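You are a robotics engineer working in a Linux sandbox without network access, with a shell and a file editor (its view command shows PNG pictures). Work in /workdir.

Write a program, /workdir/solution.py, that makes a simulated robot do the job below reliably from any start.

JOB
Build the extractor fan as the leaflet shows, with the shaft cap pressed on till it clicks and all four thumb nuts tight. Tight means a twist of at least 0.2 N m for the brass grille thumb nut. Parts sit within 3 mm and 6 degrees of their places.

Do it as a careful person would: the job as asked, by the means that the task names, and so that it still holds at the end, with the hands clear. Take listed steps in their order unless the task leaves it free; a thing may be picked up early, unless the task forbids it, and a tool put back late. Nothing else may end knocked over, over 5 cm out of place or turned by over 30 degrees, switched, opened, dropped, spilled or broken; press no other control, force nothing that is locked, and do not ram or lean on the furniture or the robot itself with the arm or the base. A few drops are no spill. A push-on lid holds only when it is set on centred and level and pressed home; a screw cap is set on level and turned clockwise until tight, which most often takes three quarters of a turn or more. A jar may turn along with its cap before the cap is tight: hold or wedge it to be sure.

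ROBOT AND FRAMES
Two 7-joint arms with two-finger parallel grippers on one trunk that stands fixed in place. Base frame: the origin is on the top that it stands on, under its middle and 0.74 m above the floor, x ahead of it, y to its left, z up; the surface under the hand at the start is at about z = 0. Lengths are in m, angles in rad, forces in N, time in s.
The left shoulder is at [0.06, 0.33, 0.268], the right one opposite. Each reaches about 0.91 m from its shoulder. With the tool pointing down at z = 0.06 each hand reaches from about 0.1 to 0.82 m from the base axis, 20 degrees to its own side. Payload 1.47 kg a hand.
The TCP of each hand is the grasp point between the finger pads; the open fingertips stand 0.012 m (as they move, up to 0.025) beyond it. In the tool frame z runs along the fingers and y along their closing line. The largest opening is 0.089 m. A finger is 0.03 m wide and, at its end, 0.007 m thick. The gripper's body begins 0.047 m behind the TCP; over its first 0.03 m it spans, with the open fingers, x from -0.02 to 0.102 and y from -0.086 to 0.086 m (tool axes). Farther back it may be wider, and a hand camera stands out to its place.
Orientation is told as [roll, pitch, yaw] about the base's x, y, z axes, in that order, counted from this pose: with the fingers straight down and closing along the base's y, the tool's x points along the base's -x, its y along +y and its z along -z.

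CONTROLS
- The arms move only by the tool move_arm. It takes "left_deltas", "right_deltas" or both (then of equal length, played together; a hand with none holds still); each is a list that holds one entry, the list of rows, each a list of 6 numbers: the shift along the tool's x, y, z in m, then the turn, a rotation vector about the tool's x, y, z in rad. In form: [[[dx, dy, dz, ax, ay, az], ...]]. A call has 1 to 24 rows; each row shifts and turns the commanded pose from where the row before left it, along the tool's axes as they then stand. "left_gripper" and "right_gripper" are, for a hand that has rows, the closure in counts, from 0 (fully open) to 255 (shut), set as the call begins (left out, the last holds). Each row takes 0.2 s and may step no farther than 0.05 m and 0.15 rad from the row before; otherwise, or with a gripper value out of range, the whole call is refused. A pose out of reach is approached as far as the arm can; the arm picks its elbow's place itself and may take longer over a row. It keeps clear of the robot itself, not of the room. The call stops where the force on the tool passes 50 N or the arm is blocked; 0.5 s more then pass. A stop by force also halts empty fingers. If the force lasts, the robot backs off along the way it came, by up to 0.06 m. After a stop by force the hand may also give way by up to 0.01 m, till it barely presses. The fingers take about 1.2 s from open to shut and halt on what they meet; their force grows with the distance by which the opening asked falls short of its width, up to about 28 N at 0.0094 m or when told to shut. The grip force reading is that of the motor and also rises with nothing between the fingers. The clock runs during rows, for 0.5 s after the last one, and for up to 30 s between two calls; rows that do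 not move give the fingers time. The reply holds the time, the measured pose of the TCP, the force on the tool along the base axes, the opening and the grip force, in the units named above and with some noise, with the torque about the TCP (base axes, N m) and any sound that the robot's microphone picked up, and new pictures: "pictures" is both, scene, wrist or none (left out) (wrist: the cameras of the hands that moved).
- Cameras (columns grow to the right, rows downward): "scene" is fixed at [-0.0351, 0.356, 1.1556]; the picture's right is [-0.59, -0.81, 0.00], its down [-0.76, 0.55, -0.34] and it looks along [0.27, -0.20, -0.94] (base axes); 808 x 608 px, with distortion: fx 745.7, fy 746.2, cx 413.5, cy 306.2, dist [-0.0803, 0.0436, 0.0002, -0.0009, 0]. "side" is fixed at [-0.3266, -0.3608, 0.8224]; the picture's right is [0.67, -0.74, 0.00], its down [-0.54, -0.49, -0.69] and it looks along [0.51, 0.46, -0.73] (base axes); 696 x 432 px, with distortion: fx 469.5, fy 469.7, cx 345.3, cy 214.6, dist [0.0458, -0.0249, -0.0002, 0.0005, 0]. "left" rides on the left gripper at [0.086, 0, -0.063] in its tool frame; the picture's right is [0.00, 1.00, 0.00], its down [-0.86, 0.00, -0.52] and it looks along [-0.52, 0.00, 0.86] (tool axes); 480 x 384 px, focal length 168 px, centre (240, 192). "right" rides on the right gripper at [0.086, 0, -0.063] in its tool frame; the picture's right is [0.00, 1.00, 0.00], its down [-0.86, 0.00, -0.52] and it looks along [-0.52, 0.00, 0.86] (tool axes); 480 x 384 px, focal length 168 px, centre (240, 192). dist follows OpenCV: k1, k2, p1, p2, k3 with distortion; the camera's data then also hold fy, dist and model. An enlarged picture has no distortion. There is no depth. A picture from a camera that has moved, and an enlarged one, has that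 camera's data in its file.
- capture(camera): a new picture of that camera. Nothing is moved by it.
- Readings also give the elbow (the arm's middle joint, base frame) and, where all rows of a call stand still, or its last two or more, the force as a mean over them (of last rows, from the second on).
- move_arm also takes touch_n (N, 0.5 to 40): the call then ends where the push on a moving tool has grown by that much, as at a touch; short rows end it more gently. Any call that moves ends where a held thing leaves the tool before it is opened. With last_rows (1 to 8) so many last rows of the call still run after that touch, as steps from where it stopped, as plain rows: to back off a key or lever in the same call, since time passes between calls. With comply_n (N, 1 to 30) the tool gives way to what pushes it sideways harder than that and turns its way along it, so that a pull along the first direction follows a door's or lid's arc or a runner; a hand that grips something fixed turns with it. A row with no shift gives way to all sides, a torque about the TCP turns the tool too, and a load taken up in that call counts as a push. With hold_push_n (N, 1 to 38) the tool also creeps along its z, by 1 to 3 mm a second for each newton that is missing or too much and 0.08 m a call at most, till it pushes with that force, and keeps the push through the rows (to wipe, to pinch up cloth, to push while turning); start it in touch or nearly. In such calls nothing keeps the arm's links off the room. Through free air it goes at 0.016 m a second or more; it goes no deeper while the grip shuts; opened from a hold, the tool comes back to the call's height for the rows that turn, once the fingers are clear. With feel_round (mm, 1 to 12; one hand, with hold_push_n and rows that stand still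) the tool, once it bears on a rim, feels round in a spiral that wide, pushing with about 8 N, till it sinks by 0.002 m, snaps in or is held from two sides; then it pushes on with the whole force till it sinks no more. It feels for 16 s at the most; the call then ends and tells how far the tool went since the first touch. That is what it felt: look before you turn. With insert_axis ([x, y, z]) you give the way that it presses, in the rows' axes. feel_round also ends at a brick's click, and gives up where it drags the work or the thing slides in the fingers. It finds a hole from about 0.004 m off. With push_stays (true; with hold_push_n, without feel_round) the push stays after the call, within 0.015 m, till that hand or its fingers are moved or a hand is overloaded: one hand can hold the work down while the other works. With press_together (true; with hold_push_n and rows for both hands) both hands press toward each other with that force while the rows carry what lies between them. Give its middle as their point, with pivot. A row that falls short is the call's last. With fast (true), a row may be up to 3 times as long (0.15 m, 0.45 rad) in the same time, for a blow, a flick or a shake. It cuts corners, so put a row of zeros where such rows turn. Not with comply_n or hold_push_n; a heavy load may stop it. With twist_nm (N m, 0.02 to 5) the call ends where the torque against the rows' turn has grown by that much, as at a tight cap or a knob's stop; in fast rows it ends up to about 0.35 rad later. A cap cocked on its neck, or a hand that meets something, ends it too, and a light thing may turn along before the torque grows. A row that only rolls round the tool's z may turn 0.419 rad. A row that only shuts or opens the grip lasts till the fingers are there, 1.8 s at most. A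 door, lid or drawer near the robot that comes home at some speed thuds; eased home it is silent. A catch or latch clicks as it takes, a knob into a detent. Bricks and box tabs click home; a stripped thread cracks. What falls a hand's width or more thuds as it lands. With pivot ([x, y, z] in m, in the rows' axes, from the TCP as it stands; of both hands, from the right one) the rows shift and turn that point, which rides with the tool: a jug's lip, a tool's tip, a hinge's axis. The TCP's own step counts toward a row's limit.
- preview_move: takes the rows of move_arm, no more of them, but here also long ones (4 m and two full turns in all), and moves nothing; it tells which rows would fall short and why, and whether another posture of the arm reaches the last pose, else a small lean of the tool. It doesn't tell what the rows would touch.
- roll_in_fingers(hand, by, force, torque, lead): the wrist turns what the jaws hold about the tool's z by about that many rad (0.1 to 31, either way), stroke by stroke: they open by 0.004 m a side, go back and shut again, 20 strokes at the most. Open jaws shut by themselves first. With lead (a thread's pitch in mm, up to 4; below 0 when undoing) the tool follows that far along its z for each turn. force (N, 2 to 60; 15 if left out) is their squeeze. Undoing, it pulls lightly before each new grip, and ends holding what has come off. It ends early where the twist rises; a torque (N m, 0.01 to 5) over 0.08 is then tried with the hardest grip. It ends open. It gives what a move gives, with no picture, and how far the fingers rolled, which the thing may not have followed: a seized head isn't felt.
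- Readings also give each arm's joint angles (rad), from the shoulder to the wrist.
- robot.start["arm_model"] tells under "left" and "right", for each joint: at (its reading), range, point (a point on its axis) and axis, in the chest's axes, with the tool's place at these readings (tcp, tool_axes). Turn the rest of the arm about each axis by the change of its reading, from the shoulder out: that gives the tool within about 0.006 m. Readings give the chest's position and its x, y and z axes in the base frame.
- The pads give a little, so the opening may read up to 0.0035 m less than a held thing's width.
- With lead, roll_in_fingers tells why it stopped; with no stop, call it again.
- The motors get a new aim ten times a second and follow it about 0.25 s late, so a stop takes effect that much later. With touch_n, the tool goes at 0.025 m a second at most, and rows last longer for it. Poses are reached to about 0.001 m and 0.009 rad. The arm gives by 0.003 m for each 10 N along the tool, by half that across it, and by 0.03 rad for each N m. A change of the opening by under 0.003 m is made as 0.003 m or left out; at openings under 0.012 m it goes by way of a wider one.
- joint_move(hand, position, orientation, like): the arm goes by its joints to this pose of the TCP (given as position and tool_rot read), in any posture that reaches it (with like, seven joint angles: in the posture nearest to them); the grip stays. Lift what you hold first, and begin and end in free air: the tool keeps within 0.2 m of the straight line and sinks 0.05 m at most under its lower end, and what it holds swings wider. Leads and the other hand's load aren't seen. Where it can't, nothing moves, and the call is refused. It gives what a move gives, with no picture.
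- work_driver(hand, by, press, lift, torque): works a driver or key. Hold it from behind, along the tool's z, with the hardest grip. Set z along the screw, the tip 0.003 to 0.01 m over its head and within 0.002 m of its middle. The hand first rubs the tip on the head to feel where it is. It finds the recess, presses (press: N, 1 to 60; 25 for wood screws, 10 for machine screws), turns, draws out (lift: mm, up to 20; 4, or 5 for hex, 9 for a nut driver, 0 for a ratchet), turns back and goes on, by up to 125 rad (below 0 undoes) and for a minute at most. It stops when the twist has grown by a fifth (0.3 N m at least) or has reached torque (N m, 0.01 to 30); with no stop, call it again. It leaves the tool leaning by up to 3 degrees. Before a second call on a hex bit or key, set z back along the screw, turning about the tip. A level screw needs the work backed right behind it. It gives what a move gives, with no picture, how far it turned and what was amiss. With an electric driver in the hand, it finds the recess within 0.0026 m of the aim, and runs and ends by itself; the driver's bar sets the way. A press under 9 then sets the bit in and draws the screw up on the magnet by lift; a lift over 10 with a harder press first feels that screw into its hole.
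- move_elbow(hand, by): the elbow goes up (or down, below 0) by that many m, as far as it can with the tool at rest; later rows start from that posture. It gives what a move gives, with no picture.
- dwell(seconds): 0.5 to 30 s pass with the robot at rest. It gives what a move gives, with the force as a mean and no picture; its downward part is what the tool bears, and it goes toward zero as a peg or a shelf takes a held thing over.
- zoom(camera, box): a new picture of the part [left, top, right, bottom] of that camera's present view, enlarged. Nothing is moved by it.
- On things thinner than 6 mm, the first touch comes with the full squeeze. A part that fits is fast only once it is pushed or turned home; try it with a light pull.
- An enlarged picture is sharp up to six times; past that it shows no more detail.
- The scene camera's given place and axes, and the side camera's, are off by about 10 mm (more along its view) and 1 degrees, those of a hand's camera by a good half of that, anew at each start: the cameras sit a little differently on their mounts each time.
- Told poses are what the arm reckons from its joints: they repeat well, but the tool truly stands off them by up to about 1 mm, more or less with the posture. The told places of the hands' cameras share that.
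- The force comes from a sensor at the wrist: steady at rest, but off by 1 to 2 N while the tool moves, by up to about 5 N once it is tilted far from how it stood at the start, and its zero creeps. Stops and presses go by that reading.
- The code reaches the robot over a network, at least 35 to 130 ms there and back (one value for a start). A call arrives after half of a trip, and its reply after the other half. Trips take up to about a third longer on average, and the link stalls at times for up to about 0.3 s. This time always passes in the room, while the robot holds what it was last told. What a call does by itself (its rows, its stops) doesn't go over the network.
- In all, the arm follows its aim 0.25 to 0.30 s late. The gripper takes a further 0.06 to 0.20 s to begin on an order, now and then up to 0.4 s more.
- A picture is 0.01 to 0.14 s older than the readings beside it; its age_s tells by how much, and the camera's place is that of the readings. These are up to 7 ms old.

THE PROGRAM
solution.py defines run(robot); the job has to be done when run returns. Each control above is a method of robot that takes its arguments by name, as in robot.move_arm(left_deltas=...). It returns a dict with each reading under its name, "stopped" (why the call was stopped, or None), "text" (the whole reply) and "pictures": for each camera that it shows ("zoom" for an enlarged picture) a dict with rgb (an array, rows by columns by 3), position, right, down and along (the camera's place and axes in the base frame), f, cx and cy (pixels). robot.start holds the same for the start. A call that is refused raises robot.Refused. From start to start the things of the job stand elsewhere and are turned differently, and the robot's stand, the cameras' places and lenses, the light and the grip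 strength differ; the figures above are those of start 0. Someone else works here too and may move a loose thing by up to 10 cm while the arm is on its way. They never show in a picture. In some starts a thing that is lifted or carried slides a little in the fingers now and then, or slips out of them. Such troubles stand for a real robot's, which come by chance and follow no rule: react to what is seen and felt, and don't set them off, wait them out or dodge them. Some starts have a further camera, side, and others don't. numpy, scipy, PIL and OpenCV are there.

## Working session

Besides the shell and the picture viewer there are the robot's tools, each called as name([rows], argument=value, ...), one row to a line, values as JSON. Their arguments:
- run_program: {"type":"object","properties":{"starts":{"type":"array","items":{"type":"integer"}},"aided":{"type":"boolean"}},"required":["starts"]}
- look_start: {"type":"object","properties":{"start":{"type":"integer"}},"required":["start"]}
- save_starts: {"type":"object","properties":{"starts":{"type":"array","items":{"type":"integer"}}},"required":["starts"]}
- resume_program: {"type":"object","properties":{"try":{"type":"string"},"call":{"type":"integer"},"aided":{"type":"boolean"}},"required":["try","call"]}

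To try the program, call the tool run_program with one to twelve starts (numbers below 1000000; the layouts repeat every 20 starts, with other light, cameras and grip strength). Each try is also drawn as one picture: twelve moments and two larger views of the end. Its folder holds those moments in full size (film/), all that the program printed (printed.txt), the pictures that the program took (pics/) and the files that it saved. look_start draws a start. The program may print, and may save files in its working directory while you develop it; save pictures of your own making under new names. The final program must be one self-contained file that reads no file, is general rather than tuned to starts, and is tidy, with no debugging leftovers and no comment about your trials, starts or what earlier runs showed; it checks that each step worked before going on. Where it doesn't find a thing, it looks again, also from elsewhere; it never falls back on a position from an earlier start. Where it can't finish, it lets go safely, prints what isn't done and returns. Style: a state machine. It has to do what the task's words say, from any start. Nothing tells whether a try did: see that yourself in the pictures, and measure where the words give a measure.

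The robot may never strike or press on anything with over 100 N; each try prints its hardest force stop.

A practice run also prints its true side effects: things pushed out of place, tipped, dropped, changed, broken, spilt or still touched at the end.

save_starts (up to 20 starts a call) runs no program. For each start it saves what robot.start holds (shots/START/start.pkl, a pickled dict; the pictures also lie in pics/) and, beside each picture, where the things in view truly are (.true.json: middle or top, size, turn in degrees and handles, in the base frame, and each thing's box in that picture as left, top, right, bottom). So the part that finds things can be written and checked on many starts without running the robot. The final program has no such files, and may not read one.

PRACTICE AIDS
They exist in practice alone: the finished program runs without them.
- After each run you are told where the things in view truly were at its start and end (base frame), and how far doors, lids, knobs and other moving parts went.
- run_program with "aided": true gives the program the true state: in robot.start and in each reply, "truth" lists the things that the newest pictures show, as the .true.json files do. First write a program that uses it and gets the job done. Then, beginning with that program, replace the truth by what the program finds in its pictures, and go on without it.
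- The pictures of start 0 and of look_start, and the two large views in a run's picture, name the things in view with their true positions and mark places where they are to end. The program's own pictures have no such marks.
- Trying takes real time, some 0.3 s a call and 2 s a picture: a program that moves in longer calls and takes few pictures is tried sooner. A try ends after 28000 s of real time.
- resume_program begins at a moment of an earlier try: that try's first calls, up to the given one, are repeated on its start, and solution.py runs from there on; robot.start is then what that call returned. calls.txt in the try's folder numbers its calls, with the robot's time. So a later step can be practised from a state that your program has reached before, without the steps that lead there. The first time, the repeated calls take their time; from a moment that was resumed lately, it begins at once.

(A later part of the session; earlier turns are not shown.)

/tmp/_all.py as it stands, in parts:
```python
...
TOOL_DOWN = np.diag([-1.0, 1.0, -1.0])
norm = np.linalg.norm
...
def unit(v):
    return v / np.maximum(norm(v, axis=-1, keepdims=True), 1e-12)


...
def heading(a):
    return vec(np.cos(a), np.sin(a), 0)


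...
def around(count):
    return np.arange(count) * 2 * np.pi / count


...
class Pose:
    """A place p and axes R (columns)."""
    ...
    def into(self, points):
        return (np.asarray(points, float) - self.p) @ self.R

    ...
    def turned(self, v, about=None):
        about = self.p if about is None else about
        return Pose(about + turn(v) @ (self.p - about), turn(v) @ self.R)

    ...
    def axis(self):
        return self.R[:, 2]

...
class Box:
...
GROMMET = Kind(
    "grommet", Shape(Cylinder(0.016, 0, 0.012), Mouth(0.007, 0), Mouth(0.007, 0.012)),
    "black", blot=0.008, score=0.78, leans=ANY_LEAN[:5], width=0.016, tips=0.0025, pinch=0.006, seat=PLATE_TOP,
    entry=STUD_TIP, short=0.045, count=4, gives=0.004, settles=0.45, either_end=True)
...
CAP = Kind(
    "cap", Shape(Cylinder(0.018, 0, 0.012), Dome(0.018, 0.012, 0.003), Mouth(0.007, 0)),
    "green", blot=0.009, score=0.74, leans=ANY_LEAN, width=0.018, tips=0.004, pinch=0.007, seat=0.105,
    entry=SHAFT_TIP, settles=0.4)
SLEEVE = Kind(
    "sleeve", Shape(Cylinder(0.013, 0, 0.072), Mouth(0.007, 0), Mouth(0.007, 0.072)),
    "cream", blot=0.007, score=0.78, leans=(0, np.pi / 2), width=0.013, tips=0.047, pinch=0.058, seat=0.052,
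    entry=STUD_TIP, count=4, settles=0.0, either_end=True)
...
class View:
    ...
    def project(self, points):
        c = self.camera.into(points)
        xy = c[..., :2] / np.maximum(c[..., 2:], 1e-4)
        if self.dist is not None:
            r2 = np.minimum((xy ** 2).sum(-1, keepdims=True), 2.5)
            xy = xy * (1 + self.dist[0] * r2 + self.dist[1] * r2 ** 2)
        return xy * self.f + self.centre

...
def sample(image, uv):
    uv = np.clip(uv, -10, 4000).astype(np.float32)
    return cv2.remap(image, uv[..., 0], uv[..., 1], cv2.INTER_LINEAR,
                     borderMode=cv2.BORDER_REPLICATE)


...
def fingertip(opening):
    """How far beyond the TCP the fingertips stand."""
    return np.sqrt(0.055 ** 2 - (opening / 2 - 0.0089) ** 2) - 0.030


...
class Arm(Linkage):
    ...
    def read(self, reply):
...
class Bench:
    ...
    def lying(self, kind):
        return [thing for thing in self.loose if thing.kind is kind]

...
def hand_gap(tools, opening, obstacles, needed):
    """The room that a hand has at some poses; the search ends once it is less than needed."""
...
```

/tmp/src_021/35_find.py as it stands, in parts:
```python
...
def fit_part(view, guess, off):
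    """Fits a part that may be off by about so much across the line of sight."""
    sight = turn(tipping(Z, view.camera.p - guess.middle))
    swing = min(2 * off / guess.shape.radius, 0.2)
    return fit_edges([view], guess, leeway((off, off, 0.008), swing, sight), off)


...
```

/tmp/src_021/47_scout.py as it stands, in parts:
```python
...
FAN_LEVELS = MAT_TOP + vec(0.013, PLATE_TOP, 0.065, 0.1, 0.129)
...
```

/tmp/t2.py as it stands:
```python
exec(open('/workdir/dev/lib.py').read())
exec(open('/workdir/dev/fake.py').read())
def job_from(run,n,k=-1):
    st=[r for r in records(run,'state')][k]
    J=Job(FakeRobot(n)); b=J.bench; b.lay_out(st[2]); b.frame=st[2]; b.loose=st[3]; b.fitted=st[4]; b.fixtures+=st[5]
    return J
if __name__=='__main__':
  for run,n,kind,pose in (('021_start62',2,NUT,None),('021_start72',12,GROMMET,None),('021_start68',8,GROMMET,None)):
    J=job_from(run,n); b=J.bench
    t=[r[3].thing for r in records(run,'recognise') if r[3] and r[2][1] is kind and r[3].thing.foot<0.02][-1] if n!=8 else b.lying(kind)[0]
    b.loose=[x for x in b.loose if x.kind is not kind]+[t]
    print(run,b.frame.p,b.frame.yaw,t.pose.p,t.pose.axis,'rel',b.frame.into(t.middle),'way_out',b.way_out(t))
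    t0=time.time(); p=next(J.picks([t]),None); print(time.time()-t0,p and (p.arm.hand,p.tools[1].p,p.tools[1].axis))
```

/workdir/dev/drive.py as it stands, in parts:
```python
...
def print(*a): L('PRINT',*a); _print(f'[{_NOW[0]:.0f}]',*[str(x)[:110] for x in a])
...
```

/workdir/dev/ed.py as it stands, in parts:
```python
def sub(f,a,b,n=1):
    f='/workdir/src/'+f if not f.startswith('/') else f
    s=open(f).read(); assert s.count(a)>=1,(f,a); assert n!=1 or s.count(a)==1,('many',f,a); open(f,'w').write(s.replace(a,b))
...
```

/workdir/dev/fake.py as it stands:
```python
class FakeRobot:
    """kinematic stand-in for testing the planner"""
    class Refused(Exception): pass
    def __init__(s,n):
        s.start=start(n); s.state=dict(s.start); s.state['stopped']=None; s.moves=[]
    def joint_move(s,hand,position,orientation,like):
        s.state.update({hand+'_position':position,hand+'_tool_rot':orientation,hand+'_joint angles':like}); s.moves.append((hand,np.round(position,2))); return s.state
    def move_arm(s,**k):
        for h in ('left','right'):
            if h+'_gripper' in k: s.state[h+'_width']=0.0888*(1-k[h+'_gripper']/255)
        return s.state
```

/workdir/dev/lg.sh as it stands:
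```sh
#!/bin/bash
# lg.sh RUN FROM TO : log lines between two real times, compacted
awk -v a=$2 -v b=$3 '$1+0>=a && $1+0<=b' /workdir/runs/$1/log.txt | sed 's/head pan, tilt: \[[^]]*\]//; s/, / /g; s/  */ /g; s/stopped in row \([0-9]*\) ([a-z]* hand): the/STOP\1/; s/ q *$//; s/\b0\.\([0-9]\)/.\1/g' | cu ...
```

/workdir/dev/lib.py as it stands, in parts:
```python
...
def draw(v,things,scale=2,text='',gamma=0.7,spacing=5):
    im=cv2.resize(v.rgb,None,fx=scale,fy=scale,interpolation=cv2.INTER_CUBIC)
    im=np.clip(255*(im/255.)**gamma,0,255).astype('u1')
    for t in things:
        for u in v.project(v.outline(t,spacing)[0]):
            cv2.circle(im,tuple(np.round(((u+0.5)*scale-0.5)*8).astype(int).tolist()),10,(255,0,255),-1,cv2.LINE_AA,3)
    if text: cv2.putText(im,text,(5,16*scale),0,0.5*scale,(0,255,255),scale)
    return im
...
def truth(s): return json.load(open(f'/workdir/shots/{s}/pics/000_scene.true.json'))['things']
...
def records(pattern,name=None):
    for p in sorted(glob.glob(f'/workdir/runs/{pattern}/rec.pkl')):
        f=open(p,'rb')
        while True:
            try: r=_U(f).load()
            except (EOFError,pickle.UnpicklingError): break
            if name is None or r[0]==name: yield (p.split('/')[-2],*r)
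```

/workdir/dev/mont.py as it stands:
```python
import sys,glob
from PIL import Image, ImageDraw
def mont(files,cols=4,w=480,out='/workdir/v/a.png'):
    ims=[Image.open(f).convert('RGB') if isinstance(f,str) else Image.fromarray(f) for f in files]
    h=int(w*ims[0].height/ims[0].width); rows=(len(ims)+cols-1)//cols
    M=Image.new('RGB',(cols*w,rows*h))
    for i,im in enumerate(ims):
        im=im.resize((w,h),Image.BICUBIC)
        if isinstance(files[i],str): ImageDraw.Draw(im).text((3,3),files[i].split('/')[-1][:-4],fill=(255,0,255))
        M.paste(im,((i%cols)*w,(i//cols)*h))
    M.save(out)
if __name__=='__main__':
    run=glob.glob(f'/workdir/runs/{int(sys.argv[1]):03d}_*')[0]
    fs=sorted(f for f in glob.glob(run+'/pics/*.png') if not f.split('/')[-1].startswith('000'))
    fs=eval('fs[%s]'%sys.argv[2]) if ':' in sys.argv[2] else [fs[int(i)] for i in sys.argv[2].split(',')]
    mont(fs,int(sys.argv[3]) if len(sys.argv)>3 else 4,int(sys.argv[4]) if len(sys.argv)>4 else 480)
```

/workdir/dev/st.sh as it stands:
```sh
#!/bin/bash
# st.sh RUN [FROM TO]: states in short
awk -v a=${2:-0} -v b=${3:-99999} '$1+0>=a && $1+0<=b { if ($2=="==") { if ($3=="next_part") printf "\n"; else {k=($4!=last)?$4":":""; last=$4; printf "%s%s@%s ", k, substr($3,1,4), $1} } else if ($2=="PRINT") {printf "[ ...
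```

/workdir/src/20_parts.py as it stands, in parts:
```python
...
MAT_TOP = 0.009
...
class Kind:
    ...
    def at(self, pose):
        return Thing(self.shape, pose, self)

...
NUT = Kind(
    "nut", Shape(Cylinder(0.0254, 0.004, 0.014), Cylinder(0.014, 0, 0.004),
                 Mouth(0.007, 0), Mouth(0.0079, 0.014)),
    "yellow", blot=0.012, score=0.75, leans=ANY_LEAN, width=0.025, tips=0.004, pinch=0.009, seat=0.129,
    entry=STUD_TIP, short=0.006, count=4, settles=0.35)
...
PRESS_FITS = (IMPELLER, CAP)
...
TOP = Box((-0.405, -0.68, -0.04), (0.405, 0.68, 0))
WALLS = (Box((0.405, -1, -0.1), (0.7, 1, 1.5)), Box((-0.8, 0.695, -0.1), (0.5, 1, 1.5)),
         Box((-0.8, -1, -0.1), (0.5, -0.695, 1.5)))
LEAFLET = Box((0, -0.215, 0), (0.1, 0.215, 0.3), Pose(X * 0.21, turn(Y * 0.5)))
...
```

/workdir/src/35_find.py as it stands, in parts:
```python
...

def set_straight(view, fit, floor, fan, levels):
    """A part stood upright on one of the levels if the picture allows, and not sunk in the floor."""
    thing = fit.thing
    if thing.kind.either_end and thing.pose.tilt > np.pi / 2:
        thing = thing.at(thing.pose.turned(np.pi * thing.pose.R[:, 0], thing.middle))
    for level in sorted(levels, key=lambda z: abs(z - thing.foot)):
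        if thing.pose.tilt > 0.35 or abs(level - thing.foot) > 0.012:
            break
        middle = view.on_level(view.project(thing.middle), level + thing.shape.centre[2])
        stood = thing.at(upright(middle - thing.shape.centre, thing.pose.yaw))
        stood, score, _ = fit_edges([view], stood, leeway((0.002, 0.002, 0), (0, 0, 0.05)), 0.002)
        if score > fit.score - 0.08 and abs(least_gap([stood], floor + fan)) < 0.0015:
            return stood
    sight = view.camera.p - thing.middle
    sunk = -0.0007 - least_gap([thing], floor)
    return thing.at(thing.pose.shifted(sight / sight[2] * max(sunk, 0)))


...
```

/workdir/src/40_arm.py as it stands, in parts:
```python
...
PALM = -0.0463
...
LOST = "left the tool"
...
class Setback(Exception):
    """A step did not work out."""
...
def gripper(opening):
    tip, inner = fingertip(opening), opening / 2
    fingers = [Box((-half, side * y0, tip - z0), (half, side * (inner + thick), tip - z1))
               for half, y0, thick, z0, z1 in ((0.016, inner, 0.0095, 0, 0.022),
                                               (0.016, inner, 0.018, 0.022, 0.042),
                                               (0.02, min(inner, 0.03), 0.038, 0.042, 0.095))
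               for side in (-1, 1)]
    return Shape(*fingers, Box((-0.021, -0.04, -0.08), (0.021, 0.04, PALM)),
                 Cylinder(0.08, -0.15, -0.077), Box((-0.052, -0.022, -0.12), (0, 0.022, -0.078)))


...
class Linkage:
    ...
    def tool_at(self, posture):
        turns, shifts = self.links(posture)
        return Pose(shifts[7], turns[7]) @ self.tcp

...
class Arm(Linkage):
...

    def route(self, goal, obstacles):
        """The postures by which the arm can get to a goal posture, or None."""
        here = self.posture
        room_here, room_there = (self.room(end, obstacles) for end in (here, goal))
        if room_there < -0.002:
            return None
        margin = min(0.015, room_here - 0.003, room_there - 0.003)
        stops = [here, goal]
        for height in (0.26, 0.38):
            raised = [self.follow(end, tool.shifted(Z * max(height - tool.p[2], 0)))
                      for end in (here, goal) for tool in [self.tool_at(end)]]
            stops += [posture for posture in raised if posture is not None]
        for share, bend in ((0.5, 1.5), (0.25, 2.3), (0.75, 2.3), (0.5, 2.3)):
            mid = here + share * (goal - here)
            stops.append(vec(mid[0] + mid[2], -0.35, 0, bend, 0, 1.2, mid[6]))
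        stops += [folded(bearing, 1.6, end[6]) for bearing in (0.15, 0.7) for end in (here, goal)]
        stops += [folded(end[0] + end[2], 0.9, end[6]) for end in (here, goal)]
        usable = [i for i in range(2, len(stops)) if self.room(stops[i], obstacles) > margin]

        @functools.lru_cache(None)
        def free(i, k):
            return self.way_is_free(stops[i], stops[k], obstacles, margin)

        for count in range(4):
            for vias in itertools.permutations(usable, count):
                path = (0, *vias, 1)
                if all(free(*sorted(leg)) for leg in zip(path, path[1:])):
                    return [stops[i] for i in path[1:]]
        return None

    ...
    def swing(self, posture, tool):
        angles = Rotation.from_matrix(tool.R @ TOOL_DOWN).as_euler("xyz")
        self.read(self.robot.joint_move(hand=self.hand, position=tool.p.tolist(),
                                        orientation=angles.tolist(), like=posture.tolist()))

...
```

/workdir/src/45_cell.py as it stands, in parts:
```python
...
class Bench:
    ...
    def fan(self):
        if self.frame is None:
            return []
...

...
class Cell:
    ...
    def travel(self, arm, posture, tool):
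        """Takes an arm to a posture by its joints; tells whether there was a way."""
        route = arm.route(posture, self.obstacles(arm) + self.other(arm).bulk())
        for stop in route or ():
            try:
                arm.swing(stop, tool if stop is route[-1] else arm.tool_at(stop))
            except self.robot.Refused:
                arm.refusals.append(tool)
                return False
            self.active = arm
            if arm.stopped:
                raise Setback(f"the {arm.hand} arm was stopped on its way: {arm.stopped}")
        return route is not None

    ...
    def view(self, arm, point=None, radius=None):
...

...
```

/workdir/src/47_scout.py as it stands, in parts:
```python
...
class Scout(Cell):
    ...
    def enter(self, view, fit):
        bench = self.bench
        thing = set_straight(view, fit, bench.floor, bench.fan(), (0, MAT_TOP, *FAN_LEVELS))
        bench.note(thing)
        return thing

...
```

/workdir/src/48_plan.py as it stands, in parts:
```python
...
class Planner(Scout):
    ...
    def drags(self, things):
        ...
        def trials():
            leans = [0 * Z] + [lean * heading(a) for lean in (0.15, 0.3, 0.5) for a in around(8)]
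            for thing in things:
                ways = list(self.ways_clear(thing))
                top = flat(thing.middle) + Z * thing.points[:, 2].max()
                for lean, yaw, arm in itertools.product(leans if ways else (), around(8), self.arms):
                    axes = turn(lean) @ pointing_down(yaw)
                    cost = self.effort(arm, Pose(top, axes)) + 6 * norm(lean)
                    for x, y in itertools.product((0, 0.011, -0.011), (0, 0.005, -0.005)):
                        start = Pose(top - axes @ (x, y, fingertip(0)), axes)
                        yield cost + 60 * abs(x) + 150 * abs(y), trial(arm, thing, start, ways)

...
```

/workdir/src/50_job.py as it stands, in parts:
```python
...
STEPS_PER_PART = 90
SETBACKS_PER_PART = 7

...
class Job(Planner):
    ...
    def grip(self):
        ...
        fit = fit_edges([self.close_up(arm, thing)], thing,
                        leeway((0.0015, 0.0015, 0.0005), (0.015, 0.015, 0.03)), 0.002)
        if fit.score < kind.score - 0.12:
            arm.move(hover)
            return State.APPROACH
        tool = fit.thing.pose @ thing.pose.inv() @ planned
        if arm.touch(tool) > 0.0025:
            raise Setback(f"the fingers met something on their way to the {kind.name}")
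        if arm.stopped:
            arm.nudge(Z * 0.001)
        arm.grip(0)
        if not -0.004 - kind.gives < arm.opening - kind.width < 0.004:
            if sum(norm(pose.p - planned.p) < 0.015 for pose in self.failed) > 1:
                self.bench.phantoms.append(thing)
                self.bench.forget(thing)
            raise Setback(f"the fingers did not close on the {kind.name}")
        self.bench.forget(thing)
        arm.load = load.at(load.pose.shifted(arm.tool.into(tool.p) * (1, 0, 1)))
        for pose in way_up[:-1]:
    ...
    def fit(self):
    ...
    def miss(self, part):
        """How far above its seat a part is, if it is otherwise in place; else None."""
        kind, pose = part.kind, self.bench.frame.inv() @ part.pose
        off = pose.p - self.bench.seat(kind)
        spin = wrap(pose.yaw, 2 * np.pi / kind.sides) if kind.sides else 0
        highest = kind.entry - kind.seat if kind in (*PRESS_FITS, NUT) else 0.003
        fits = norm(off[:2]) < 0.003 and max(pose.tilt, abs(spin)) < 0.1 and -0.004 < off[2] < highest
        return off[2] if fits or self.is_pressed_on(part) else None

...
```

View /workdir/v/a.png

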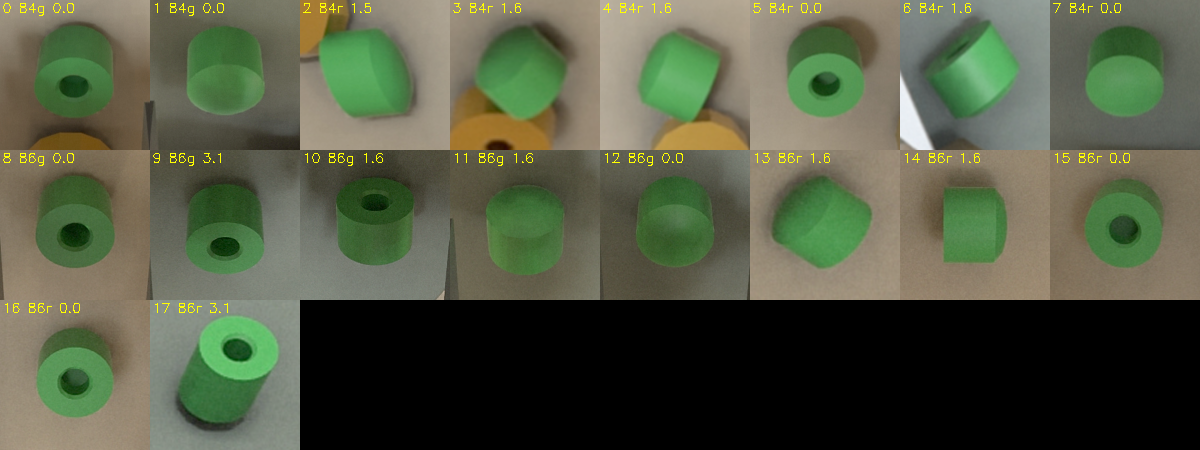

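```bash
cd /workdir && export OMP_NUM_THREADS=1 && grep -h "fit grip" runs/02[0-2]*/log.txt | sed -n 's/.*fit grip \([a-z]*\).* tilt \([0-9]*\)\/\([0-9]*\).*/\1 \2 \3/p' | awk '{d=$2-$3; if(d<0)d=-d; if (d>12 && !(($1=="grommet"||$1=="sleeve") && (180-$2-$3)^2<150)) print; else if ($2>100) print "ok",$0}'; cat > /tmp/c2.py <<'E'
exec(open('/workdir/dev/lib.py').read())
R=[]
for r in records('02[0-2]*'):
    if r[1]=='grip' and r[2][1].kind is CAP: R.append((r[0][-2:]+'g',r[2][0][0],r[3].thing))
    if r[1]=='recognise' and r[2][1] is CAP and r[3]: R.append((r[0][-2:]+'r',r[2][0],r[3].thing))
out=[]
for n,v,t in R:
    facing=t.pose.axis@unit(v.camera.p-t.middle)
    ring=np.array([heading(a) for a in around(12)])
    g=[np.median(sample(v.tone,v.project(t.pose.out(r*ring+Z*0.012*(facing>0)))[None]).sum(-1)) for r in(0.002,0.0065)]
    out.append((round(float(g[0]/g[1]),2),round(float(facing),2),n))
print(len(out)); print([o for o in sorted(out) if abs(o[1])>0.3][:40]); print([o for o in sorted(out) if o[1]<0.3])
E
python3 /tmp/c2.py
```

```text
nut 0 39
cap 1 180
cap 0 180
ok cap 180 180
nut 46 0
112
[(0.2, -0.68, '86g'), (0.2, 0.81, '86g'), (0.22, -0.66, '86r'), (0.22, 0.82, '84r'), (0.23, -0.75, '66r'), (0.23, 0.91, '86r'), (0.26, -0.59, '64r'), (0.33, 0.75, '84g'), (0.38, 0.95, '86r'), (0.43, -0.64, '86g'), (0.82, 0.78, '96g'), (0.85, 0.64, '84g'), (0.85, 0.78, '61g'), (0.85, 0.78, '97g'), (0.87, 0.77, '40g'), (0.89, 0.77, '80g'), (0.89, 0.8, '86g'), (0.91, 0.79, '92g'), (0.91, 0.87, '69g'), (0.92, 0.78, '85g'), (0.93, 0.77, '40g'), (0.96, 0.79, '76g'), (0.97, 0.77, '40g'), (0.97, 0.78, '77g'), (0.97, 0.79, '65g'), (0.98, 0.79, '81g'), (1.0, -0.53, '86r'), (1.0, 0.77, '88g'), (1.0, 0.78, '60g'), (1.0, 0.99, '88r'), (1.01, 0.79, '40r'), (1.01, 0.79, '62g'), (1.01, 0.8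, '81r'), (1.02, 0.67, '80r'), (1.02, 0.74, '40r'), (1.02, 0.77, '64g'), (1.03, 0.66, '89g'), (1.03, 0.67, '40r'), (1.03, 0.83, '65g'), (1.04, -0.72, '66r')]
[(0.2, -0.68, '86g'), (0.22, -0.66, '86r'), (0.23, -0.75, '66r'), (0.26, -0.59, '64r'), (0.43, -0.64, '86g'), (0.7, -0.24, '84r'), (0.98, -0.04, '86r'), (1.0, -0.53, '86r'), (1.01, 0.12, '84r'), (1.04, -0.72, '66r'), (1.05, -0.16, '92r'), (1.06, -0.53, '84r'), (1.11, -0.43, '64r')]
```

```bash
cd /workdir && dev/lg.sh 022_start84 2588 2668 200 | grep -v "recognise\|fit_held\|fit locate_fan\|fit fit_from\| touch " | sed 's/hardest press of base.*//' | head -34; echo; dev/st.sh 022_start81 0 99999 3000; dev/st.sh 022_start80 0 99999 3000 | grep "\["
```

```text
 2588 see_on_fan left (sleeve[.2731 .001 .0611] t0.00 y0.02) -> sleeve[.2731 .0008 .063 ] t0.00 y0.02
 2588 == next_part sleeve t=963.4 call=711
 2588 == find sleeve t=963.4 call=711
 2590 #712 966.5 jo l [.2423 -.1707 .1811] [.0 -.003 1.572] F [.2 .7 -.7] T .02 w .0248 q [1.2 .3 .0 1.9 -.0 1.0 -.3] 
 2590 pick left sleeve[ .2416 -.1709 .009 ] t0.00 y-.00 pitch .0 pinch [ 0. 0. 13.9] True
 2590 == approach sleeve t=966.5 call=712
 2592 refit left sleeve[ .2416 -.1709 .009 ] t0.00 y-.00 -> sleeve[ .24 -.1703 .009 ] t0.00 y-.00
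 2592 pick left sleeve[ .24 -.1703 .009 ] t0.00 y-.00 pitch .0 pinch [ 0. 0. 13.9] True
 2592 == grip sleeve t=966.5 call=714
 2593 #715 969.0 mo l [.24 -.1709 .1808] [-.003 .003 1.573] F [.0 .5 -.6] T .02 w .0248 q 
 2596 #716 972.6 mo l [.2392 -.1701 .1055] [.0 -.005 1.564] F [.0 .8 -.6] T .03 w .0248 q 
 2596 fit grip sleeve[ .2401 -.1705 .0095] t0.00 y-.00 s0.88 moved [ .1 -.2 .5] err[ .2 -.5 .5] tilt 0/0
 2597 #718 974.4 mo l [.2403 -.1703 .0813] [.007 .002 1.573] F [-.1 .6 -.5] T .04 w .0248 q 
 2602 #719 975.8 mo l [.2403 -.1704 .0814] [.007 .002 1.573] F [.0 .7 -.2] T .04 w .0127 q 
 2606 #720 977.4 mo l [.2401 -.1697 .2532] [.009 .0 1.573] F [.1 .6 -1.1] T .03 w .0127 q 
 2606 in hand True [ 1.3 -.2 -.4] [ .1 1. -0. ] err[-.1 -.5 .8] tilt 1/1
 2606 == fit sleeve t=977.4 call=721
 2609 #722 979.6 jo l [.2695 .1674 .2527] [.002 -.018 1.59] F [.2 .4 -.4] T .02 w .0127 q [.7 -.7 .0 2.6 -.0 1.3 -.9] 
 2609 in hand True [-.1 .4 -0. ] [ .2 -.7 -0. ] err[ .1 -1.1 1.3] tilt 1/0
 2611 #725 981.1 mo l [.2729 .1164 .2524] [.007 -.005 1.59] F [-.1 .8 -.7] T .02 w .0127 q 
 2612 in hand True [ 0. -.1 0. ] [ .2 0. -0. ] err[-.7 -1.6 1. ] tilt 0/0
 2614 #727 983.1 mo l [.2726 .1189 .2309] [.007 -.005 1.592] F [-.1 .5 -.7] T .02 w .0127 q 
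 2615 #728 983.9 mo l [.2724 .1173 .2267] [.005 -.005 1.592] F [-.1 .7 -.5] T .02 w .0127 q 
 2616 #729 984.7 mo l [.2726 .1172 .2238] [.005 -.005 1.592] F [-.3 .4 -.5] T .02 w .0127 q 
 2617 #730 985.8 mo l [.2723 .1173 .2154] [.007 -.005 1.592] F [-.1 .5 -.3] T .03 w .0127 q 
 2618 in hand True [-0. -.2 -0. ] [-0. 0. 0.] err[-.1 -.7 1. ] tilt 0/1
 2629 #732 990.2 mo l [.2717 .1174 .1333] [.005 -.005 1.592] F [.6 .0 .3] T .03 w .0127 q 
 2633 #733 991.5 mo l [.2716 .1174 .1332] [.005 -.005 1.592] F [.1 .9 -.6] T .03 w .0248 q 
 2633 #734 992.7 mo l [.2719 .1173 .216] [.005 -.004 1.592] F [-.2 1.1 -.5] T .02 w .0248 q 
 2633 == check sleeve t=992.7 call=734
 2634 fit see_on_fan sleeve[.2717 .1164 .0639] t0.01 y0.02 s0.89 moved [-0. -.4 2.4] err[-.3 -1. 2.9] tilt 1/0
 2634 see_on_fan left (sleeve[.2717 .1164 .0615] t0.00 y0.02) -> sleeve[.2717 .1164 .0639] t0.01 y0.02
 2634 PRINT CHECK: the sleeve sits askew
 2634 == find sleeve t=992.7 call=736

None:set_@0 grommet:drag@784 [grommet lean 0.15 off True dir 0.11 tilt 0.0>1.6 a] nut:drag@1074 [nut lean 0.3 off True dir -0.11 tilt 0.0>0.0 along] cap:drag@1580 [cap lean 0.3 off True dir -0.11 tilt 0.0>0.0 along] 
flap:find@1594 appr@1597 grip@1606 fit@1614 chec@1650 
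grommet:find@1651 appr@1654 grip@1658 fit@1666 chec@1693 
find@1694 appr@1696 grip@1703 fit@1715 chec@1741 
find@1743 appr@1768 grip@1792 [GRIP: the fingers met something on their way to th] reco@1803 find@1810 appr@1826 grip@1841 [GRIP: the fingers met something on their way to th] reco@1852 find@1857 appr@1878 grip@1898 [GRIP: the fingers met something on their way to th] reco@1909 find@1917 appr@1932 grip@1952 fit@1969 chec@2008 
find@2009 appr@2020 grip@2040 set_@2056 find@2077 appr@2082 appr@2100 grip@2107 fit@2117 chec@2210 
motor:find@2211 appr@2214 grip@2218 [GRIP: the motor does not show between the fingers] reco@2234 find@2240 appr@2252 grip@2257 fit@2269 chec@2296 
impeller:find@2297 appr@2300 grip@2302 fit@2313 chec@2390 pres@2393 chec@2505 
cap:find@2506 appr@2511 grip@2514 fit@2522 chec@2609 pres@2610 chec@2664 
sleeve:find@2665 appr@2668 grip@2673 fit@2688 chec@2775 
find@2776 appr@2778 grip@2782 fit@2794 chec@2877 
find@2878 appr@2913 grip@2937 fit@2961 chec@3046 
find@3047 appr@3051 grip@3056 fit@3067 chec@3172 
grille:find@3174 appr@3176 grip@3178 fit@3192 chec@3214 
nut:find@3216 appr@3222 grip@3224 [GRIP: the nut does not show between the fingers] reco@3233 find@3237 appr@3256 grip@3257 fit@3271 chec@3292 scre@3294 chec@3681 
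find@3682 appr@3690 grip@3692 set_@3703 find@3714 appr@3717 grip@3718 fit@3732 chec@3761 scre@3762 chec@4201 
find@4202 appr@4207 grip@4211 set_@4222 find@4238 appr@4239 grip@4241 fit@4254 chec@4280 scre@4281 chec@4842 
find@4843 appr@4855 grip@4857 set_@4867 find@4880 appr@4882 grip@4883 fit@4896 chec@4979 scre@4980 chec@5352 
None:with@5353 [The fan is built.] 

None:set_@0 grommet:drag@580 [grommet lean 0.0 off False dir 0.00 tilt 0.0>1.6 a] nut:drag@774 [nut lean 0.3 off False dir -0.27 tilt 0.0>0.0 alon] cap:drag@1020 [cap lean 0.3 off False dir 0.00 tilt 0.0>0.0 along] 
find@1316 appr@1374 grip@1458 set_@1472 [SET_DOWN: the left arm was stopped on its way: sto] reco@1483 find@1487 appr@1602 grip@1627 set_@1639 find@1653 appr@1655 grip@1656 fit@1666 chec@1695 
None:with@4498 [The fan is built.] 
```

```bash
cd /workdir && dev/lg.sh 022_start81 1743 1969 210 | grep -v "recognise\|fit_held\|fit locate_fan\|fit fit_from\| touch " | sed 's/force on the tool changed.*/touch/' | grep -v "== \|PRINT" | head -40; dev/lg.sh 022_start81 2214 2258 210 | grep -v "recognise\|fit locate_fan\|fit fit_from\| touch " | sed 's/force on the tool changed.*/touch/' | grep -v "== \|PRINT" | head -20
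```

```text
 1743 see_on_fan left (grommet[.2222 .1527 .0457] t0.00 y-2.08) -> grommet[.2225 .1522 .0451] t0.00 y-2.08
 1768 #322 458.3 jo l [.2337 .4029 .1364] [.0 -.152 -3.141] F [.6 .6 -.4] T .04 w .0281 q [.3 -1.0 -.7 2.9 -.6 1.4 .2]
 1768 pick left grommet[.2092 .4025 .009 ] t0.00 y-.00 pitch .15 pinch [-6. 0. 24.] True
 1778 refit left grommet[.2092 .4025 .009 ] t0.00 y-.00 -> grommet[.2105 .4024 .009 ] t0.00 y-.00
 1792 pick left grommet[.2105 .4024 .009 ] t0.00 y-.00 pitch .3 pinch [ 6. 0. 24.] True
 1798 #331 473.2 mo l [.2423 .4023 .1356] [-.002 -.299 3.142] F [.7 1.1 -.6] T .08 w .0281
 1801 #332 476.8 mo l [.2185 .4021 .0636] [.0 -.299 3.142] F [.7 .9 -.5] T .07 w .0281
 1801 fit grip grommet[.2106 .4026 .0095] t0.00 y-.00 s0.92 moved [.1 .2 .5] err[-.4 .6 .5] tilt 0/0
 1803 #334 478.7 mo l [.2141 .4021 .0443] [-.002 -.297 3.142] F [.7 1.0 -.6] T .07 w .0281 q STOP5 touch
 1803 !! Setback('the fingers met something on their way to the grommet')
 1806 #335 479.7 mo l [.214 .4021 .0443] [-.002 -.297 3.142] F [.6 .9 -.6] T .06 w .036
 1810 #336 481.3 mo l [.2137 .403 .216] [.0 -.297 3.142] F [.6 .8 -1.0] T .06 w .036
 1825 #337 491.3 mo l [.214 .4031 .216] [.002 -.299 3.142] F [.7 .7 -.6] T .05 w .0281
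 1826 #338 492.6 jo l [.2286 .3843 .1342] [.0 -.306 2.36] F [.5 1.0 -.6] T .08 w .0281 q [.6 -1.0 -.7 2.9 -.7 1.5 -.3]
 1826 pick left grommet[.2105 .4024 .009 ] t0.00 y-.00 pitch .3 pinch [11. 0. 21.5] True
 1829 refit left grommet[.2105 .4024 .009 ] t0.00 y-.00 -> grommet[.2105 .4028 .009 ] t0.00 y-.00
 1841 pick left grommet[.2105 .4028 .009 ] t0.00 y-.00 pitch .3 pinch [11. 0. 21.5] True
 1847 #342 503.1 mo l [.2285 .3853 .1346] [.002 -.293 2.353] F [.9 .8 -.6] T .07 w .0281
 1850 #343 506.7 mo l [.2123 .4002 .0628] [.002 -.295 2.353] F [.7 .9 -.4] T .08 w .0281
 1850 fit grip grommet[.2108 .4025 .0092] t0.00 y-.00 s0.91 moved [ .3 -.3 .2] err[-.2 .5 .2] tilt 0/0
 1852 #345 508.5 mo l [.2107 .4048 .0462] [-.005 -.302 2.355] F [.6 .6 -.1] T .06 w .0281 q STOP5 touch
 1852 !! Setback('the fingers met something on their way to the grommet')
 1855 #346 509.8 mo l [.2095 .4044 .0464] [-.004 -.302 2.355] F [.8 .9 -.5] T .07 w .036
 1857 #347 511.5 mo l [.21 .4032 .2162] [-.005 -.3 2.353] F [.5 1.1 -.5] T .07 w .036
 1874 #348 521.1 mo l [.21 .4033 .2159] [-.004 -.302 2.353] F [.8 1.1 -.4] T .08 w .0281
 1878 #349 525.7 jo l [.2288 .3853 .1341] [.0 .302 -.783] F [.8 1.0 -.6] T .08 w .0281 q [.6 -1.0 -.6 2.9 -.7 1.5 2.8]
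 1878 pick left grommet[.2105 .4028 .009 ] t0.00 y-.00 pitch .3 pinch [-11. 0. 21.5] True
 1885 refit left grommet[.2105 .4028 .009 ] t0.00 y-.00 -> grommet[.211 .4026 .009 ] t0.00 y-.00
 1898 pick left grommet[.211 .4026 .009 ] t0.00 y-.00 pitch .3 pinch [-11. 0. 21.5] True
 1903 #356 538.4 mo l [.2291 .3846 .1344] [.0 .302 -.785] F [.7 .9 -.5] T .07 w .0281
 1906 #357 542.0 mo l [.213 .3998 .063] [-.005 .295 -.787] F [.7 .8 -.7] T .06 w .0281
 1906 fit grip grommet[.2109 .4025 .0093] t0.00 y-.00 s0.93 moved [-.1 -.1 .3] err[-.1 .5 .3] tilt 0/0
 1909 #359 543.9 mo l [.2103 .4041 .046] [.004 .292 -.784] F [.5 .7 -.2] T .05 w .0281 q STOP6 touch
 1909 !! Setback('the fingers met something on their way to the grommet')
 1913 #360 545.3 mo l [.2103 .4041 .0461] [.005 .292 -.784] F [.6 .6 -.5] T .05 w .036
 1917 #361 546.9 mo l [.2102 .4038 .2159] [.007 .291 -.785] F [1.0 .9 -.9] T .06 w .036
 1931 #362 555.6 mo l [.21 .4037 .2156] [.003 .295 -.785] F [.8 .7 -1.0] T .06 w .0281
 1932 #363 557.5 jo l [.2425 .4024 .135] [.005 .3 .004] F [1.0 .7 -.5] T .05 w .0281 q [-.3 -.6 .0 2.8 -.1 1.2 2.9]
 1932 pick left grommet[.211 .4026 .009 ] t0.00 y-.00 pitch .3 pinch [-6. 0. 24.] True
 1938 refit left grommet[.211 .4026 .009 ] t0.00 y-.00 -> grommet[.2109 .4023 .009 ] t0.00 y-.00
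 2214 #477 725.6 jo l [.4632 .5253 .151] [.002 -.003 1.306] F [1.0 .8 -1.0] T .02 w .0556 q [-.4 .0 -.1 2.2 -.0 .9 -2.3]
 2214 pick left motor[.4635 .5262 .009 ] t0.00 y1.31 pitch .0 pinch [ 0. 0. 13.4] True
 2218 refit left motor[.4635 .5262 .009 ] t0.00 y1.31 -> motor[.465 .5244 .009 ] t0.00 y1.31
 2218 pick left motor[.465 .5244 .009 ] t0.00 y1.31 pitch .0 pinch [ 0. 0. 13.4] True
 2220 #480 729.8 mo l [.4651 .525 .1519] [-.003 .003 1.305] F [.9 .7 -1.2] T .02 w .0556
 2223 #481 733.4 mo l [.4648 .5247 .0757] [.0 .0 1.312] F [1.0 .7 -1.0] T .02 w .0556
 2223 fit grip motor[.4647 .5241 .0093] t0.00 y1.31 s0.68 moved [-.1 -.4 .3] err[-.1 .2 -.8] tilt 0/0
 2224 #483 735.2 mo l [.4645 .5249 .0519] [.002 .002 1.304] F [1.1 .5 -1.1] T .03 w .0556
 2229 #484 737.3 mo l [.465 .5246 .0523] [.0 .0 1.302] F [1.5 .3 -.8] T .02 w .044
 2231 #485 738.9 mo l [.4646 .5242 .2147] [.002 .002 1.302] F [.9 .7 -1.3] T .03 w .0151 q STOP5 held thing left the tool; the commanded pose is now the measured one
 2232 #486 739.7 mo l [.4641 .5242 .2235] [.003 .002 1.302] F [1.1 .5 -.9] T .01 w .0
 2234 fit_held v motor[.4638 .5236 .1805] t0.00 y1.30 P[.4641 .5242 .2235] .0000 -> None
 2234 in hand False [0. 0. 0.] [0. 0. 0.] err[ -1. -.2 170.4] tilt 0/0
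 2234 !! Setback('the motor does not show between the fingers')
 2237 fit_held v motor[.4638 .5236 .1805] t0.00 y1.30 P[.4641 .5242 .2235] .0000 -> None
 2237 in hand False [0. 0. 0.] [0. 0. 0.] err[ -1. -.2 170.4] tilt 0/0
 2239 #489 744.2 mo l [.4642 .5243 .2235] [.003 .002 1.302] F [1.3 .7 -.9] T .02 w .0
 2240 #490 745.6 mo l [.4642 .5243 .2234] [.003 .002 1.302] F [1.1 .6 -.9] T .02 w .0299
 2241 #491 746.8 jo l [.4477 .5368 .2591] [-.002 -.004 1.047] F [1.0 .8 -1.0] T .03 w .0299 q [-.5 -.1 -.0 2.1 -.0 1.2 -2.6]
 2248 #495 751.4 mo l [.448 .5367 .259] [-.002 -.003 1.049] F [1.1 .9 -1.0] T .02 w .0559
```

```bash
cd /workdir && export OMP_NUM_THREADS=1 && cat > /tmp/c3.py <<'E'
exec(open('/workdir/dev/lib.py').read())
ims=[]
for r in records('022_start81','grip'):
    views,guess,free,reach=r[2]
    if guess.kind is GROMMET and norm(guess.pose.p[:2]-(0.21,0.40))<0.04: ims.append(draw(views[0],[r[3].thing],1))
mont(ims[:4],4,300)
for st in list(records('022_start81','state'))[3:5]: print([(t.kind.name,t.pose.p.round(3).tolist()) for t in st[3] if norm(t.pose.p[:2]-(0.21,0.40))<0.15])
E
python3 /tmp/c3.py; ls runs/022_start81/pics | sed -n '1,400p' | awk -F_ '$1>=322 && $1<=333' | head -30 | tr '\n' ' '
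```

```text
[('nut', [0.129, 0.449, 0.0]), ('grommet', [0.209, 0.402, 0.009]), ('sleeve', [0.258, 0.441, 0.009]), ('sleeve', [0.188, 0.44, 0.009])]
[('nut', [0.129, 0.449, 0.0]), ('sleeve', [0.258, 0.441, 0.009]), ('sleeve', [0.188, 0.44, 0.009])]
```

View /workdir/v/a.png

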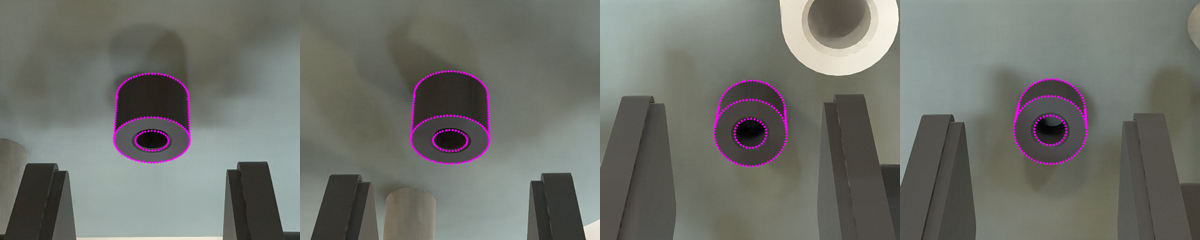

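```bash
cd /workdir && export OMP_NUM_THREADS=1 && cat > /tmp/c4.py <<'E'
__name__='x'
exec(open('/tmp/t2.py').read())
print([t['centre'] for t in truth(1) if 'sleeve' in t['name']])
J=job_from('022_start81',1,3)
S=J.bench.lying(SLEEVE); print([(t.pose.p.round(4).tolist(),round(t.pose.tilt,2)) for t in S])
for p,r in (([.2141,.4021,.0443],[-.002,-.297,3.142]),([.2107,.4048,.0462],[-.005,-.302,2.355]),([.2103,.4041,.046],[.004,.292,-.784])):
    tool=Pose(p,Rotation.from_euler('xyz',r).as_matrix()@TOOL_DOWN)
    for t in S:
        if norm(t.pose.p-tool.p)<0.08: print(tool.into(t.pose.out(Z*0.072)).round(4),round(hand_gap([tool],0.0281,[t],-1),4))
print(fingertip(0.0281))
E
python3 /tmp/c4.py
```

```text
[[0.26, 0.44, 0.045], [0.19, 0.44, 0.045], [0.26, -0.02, 0.045], [0.19, -0.02, 0.045]]
[([0.2582, 0.4408, 0.009], 0.0), ([0.188, 0.4404, 0.009], 0.0), ([0.1906, -0.0206, 0.009], 0.0), ([0.2607, -0.0202, 0.009], 0.0)]
[ 0.0314 -0.0388 -0.0479] 0.0042
[-0.0357 -0.0384 -0.0274] 0.0053
[-0.0027 -0.0592 -0.0353] 0.0007
[-0.0497 -0.0092 -0.0209] 0.01
[ 0.0025  0.06   -0.0356] 0.0014
[ 0.0498  0.0101 -0.0215] 0.01
0.02475835552680522
```

```bash
cd /workdir && export OMP_NUM_THREADS=1 && cp -r src /tmp/src_022 && cat > /tmp/e1.py <<'E'
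exec(open('/workdir/dev/ed.py').read())
sub('40_arm.py','(0.02, min(inner, 0.03), 0.038, 0.042, 0.095))','(0.02, min(inner, 0.03), 0.041, 0.042, 0.095))')
sub('40_arm.py','Box((-0.021, -0.04, -0.08), (0.021, 0.04, PALM))','Box((-0.021, -0.04, -0.08), (0.04, 0.04, PALM))')
sub('40_arm.py','''    def route(self, goal, obstacles):''','''    def legs(self, a, b):
        """The stops on a way of the joints, so close that the tool's lean changes evenly.

        A joint move may stray far from the even way if the lean would swing out on it.
        """
        ups = np.array([Z @ self.tool_at(posture).R for posture in np.linspace(a, b, 5)])
        if norm(ups - unit(np.linspace(ups[0], ups[-1], 5)), axis=1).max() < 0.08:
            return [b]
        return self.legs(a, (a + b) / 2) + self.legs((a + b) / 2, b)

    def route(self, goal, obstacles):''')
sub('40_arm.py','''                    return [stops[i] for i in path[1:]]''','''                    return [stop for i, k in zip(path, path[1:])
                            for stop in self.legs(stops[i], stops[k])]''')
sub('45_cell.py','''        for stop in route or ():
            try:
''','''        for stop in route or ():
            before = arm.posture, arm.tool
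            try:
''')
sub('45_cell.py','''            if arm.stopped:
                raise Setback(f"the {arm.hand} arm was stopped on its way: {arm.stopped}")
''','''            why = arm.stopped
            if why and LOST not in why:
                arm.refusals += [tool] * 4
                arm.swing(*before)
            if why:
                raise Setback(f"the {arm.hand} arm was stopped on its way: {why}")
''')
sub('20_parts.py','''WALLS = (Box((0.405, -1, -0.1), (0.7, 1, 1.5)), Box((-0.8, 0.695, -0.1), (0.5, 1, 1.5)),
         Box((-0.8, -1, -0.1), (0.5, -0.695, 1.5)))''','''WALLS = (Box((0.405, -1, -0.1), (0.7, 1, 1.5)), Box((-0.8, 0.687, -0.1), (0.5, 1, 1.5)),
         Box((-0.8, -1, -0.1), (0.5, -0.687, 1.5)))''')
sub('35_find.py','''def set_straight(''','''def right_way_round(view, fit):
    """Turns a cap over if need be: its outline is much the same from both ends, but for the hole."""
    thing = fit.thing
    facing = thing.pose.axis @ unit(view.camera.p - thing.middle)
    if thing.kind is not CAP or abs(facing) < 0.4:
        return fit
    rings = np.multiply.outer((0.002, 0.0065), [heading(a) for a in around(12)])
    tone = sample(view.tone, view.project(thing.pose.out(rings + Z * 0.012 * (facing > 0))))
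    inner, outer = np.median(tone.sum(2), axis=1)
    if (inner < 0.62 * outer) == (facing < 0):
        return fit
    over = thing.pose.turned(np.pi * thing.pose.R[:, 0], thing.pose.out(Z * 0.006))
    return fit_part(view, thing.at(over), 0.002)


def set_straight(''')
sub('47_scout.py','''        thing = set_straight(view, fit, bench.floor, bench.fan(), (0, MAT_TOP, *FAN_LEVELS))''','''        thing = set_straight(view, right_way_round(view, fit), bench.floor, bench.fan(),
                             (0, MAT_TOP, *FAN_LEVELS))''')
sub('48_plan.py','for lean in (0.15, 0.3, 0.5) for a in around(8)]','for lean in (0.15, 0.3) for a in around(8)]')
sub('50_job.py','SETBACKS_PER_PART = 7','SETBACKS_PER_PART = 10')
sub('50_job.py','''        highest = kind.entry - kind.seat if kind in (*PRESS_FITS, NUT) else 0.003
''','''        highest = 0.005 if kind is SLEEVE else 0.003
        if kind in (*PRESS_FITS, NUT):
            highest = kind.entry - kind.seat
''')
E
python3 /tmp/e1.py; cat > /tmp/c5.py <<'E'
exec(open('/workdir/dev/lib.py').read())
for r in records('02[0-2]*','recognise'):
    if r[2][1] is CAP and r[3]:
        v=r[2][0]; f=right_way_round(v,r[3])
        if f is not r[3]: print(r[0],r[3].thing.pose.axis.round(1),round(r[3].score,2),'->',f.thing.pose.axis.round(1),round(f.score,2),(f.thing.middle-r[3].thing.middle).round(4),round(f.thing.foot,4))
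E
python3 /tmp/c5.py; ls /tmp/*.py | tr '\n' ' '; ls dev
```

```text
021_start64 [ 0.1 -1.  -0. ] 0.76 -> [-0.1  1.  -0. ] 0.87 [-0.0002  0.0015 -0.0018] -0.0032
021_start66 [-0. -1. -0.] 0.84 -> [-0.  1. -0.] 0.86 [-0.0003  0.0018 -0.0008] -0.0026
022_start84 [ 0.1 -1.  -0. ] 0.75 -> [-0.1  1.  -0. ] 0.82 [-0.0014  0.0011 -0.0016] -0.0021
022_start84 [-0.  0.  1.] 0.94 -> [-0. -0. -1.] 0.9 [ 0.0002  0.     -0.0025] -0.0003
022_start86 [-0. -1. -0.] 0.82 -> [ 0.  1. -0.] 0.89 [-0.0002  0.0011 -0.0023] -0.0054
022_start86 [-0.  0.  1.] 0.95 -> [ 0. -0. -1.] 0.93 [-0.     -0.     -0.0029] 0.0002
022_start86 [-0.  0.  1.] 0.95 -> [-0. -0. -1.] 0.91 [ 0.     -0.     -0.0029] 0.0001
/tmp/_all.py /tmp/c1.py /tmp/c2.py /tmp/c3.py /tmp/c4.py /tmp/c5.py /tmp/e.py /tmp/e1.py /tmp/e2.py /tmp/e3.py /tmp/m.py /tmp/oor.py /tmp/oor2.py /tmp/t.py /tmp/t1.py /tmp/t10.py /tmp/t11.py /tmp/t12.py /tmp/t2.py /tmp/t3.py /tmp/t4.py /tmp/t5.py /tmp/t6.py /tmp/t7.py /tmp/t8.py /tmp/t9.py /tmp/w1.py /tmp/w2.py /tmp/w3.py /tmp/w4.py /tmp/w5.py /tmp/w6.py armfit.py
collect.py
common.py
data.py
drive.py
e1.py
e2.py
e3.py
e4.py
e5.py
e6.py
e7.py
e8.py
ed.py
exp_base.py
f1.py
f2.py
fake.py
force.py
hook.py
kin0.py
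lg.sh
lib.py
mk.sh
mont.py
pr.sh
st.sh
survey.py
t_drag.py
t_plan.py
util.py
```

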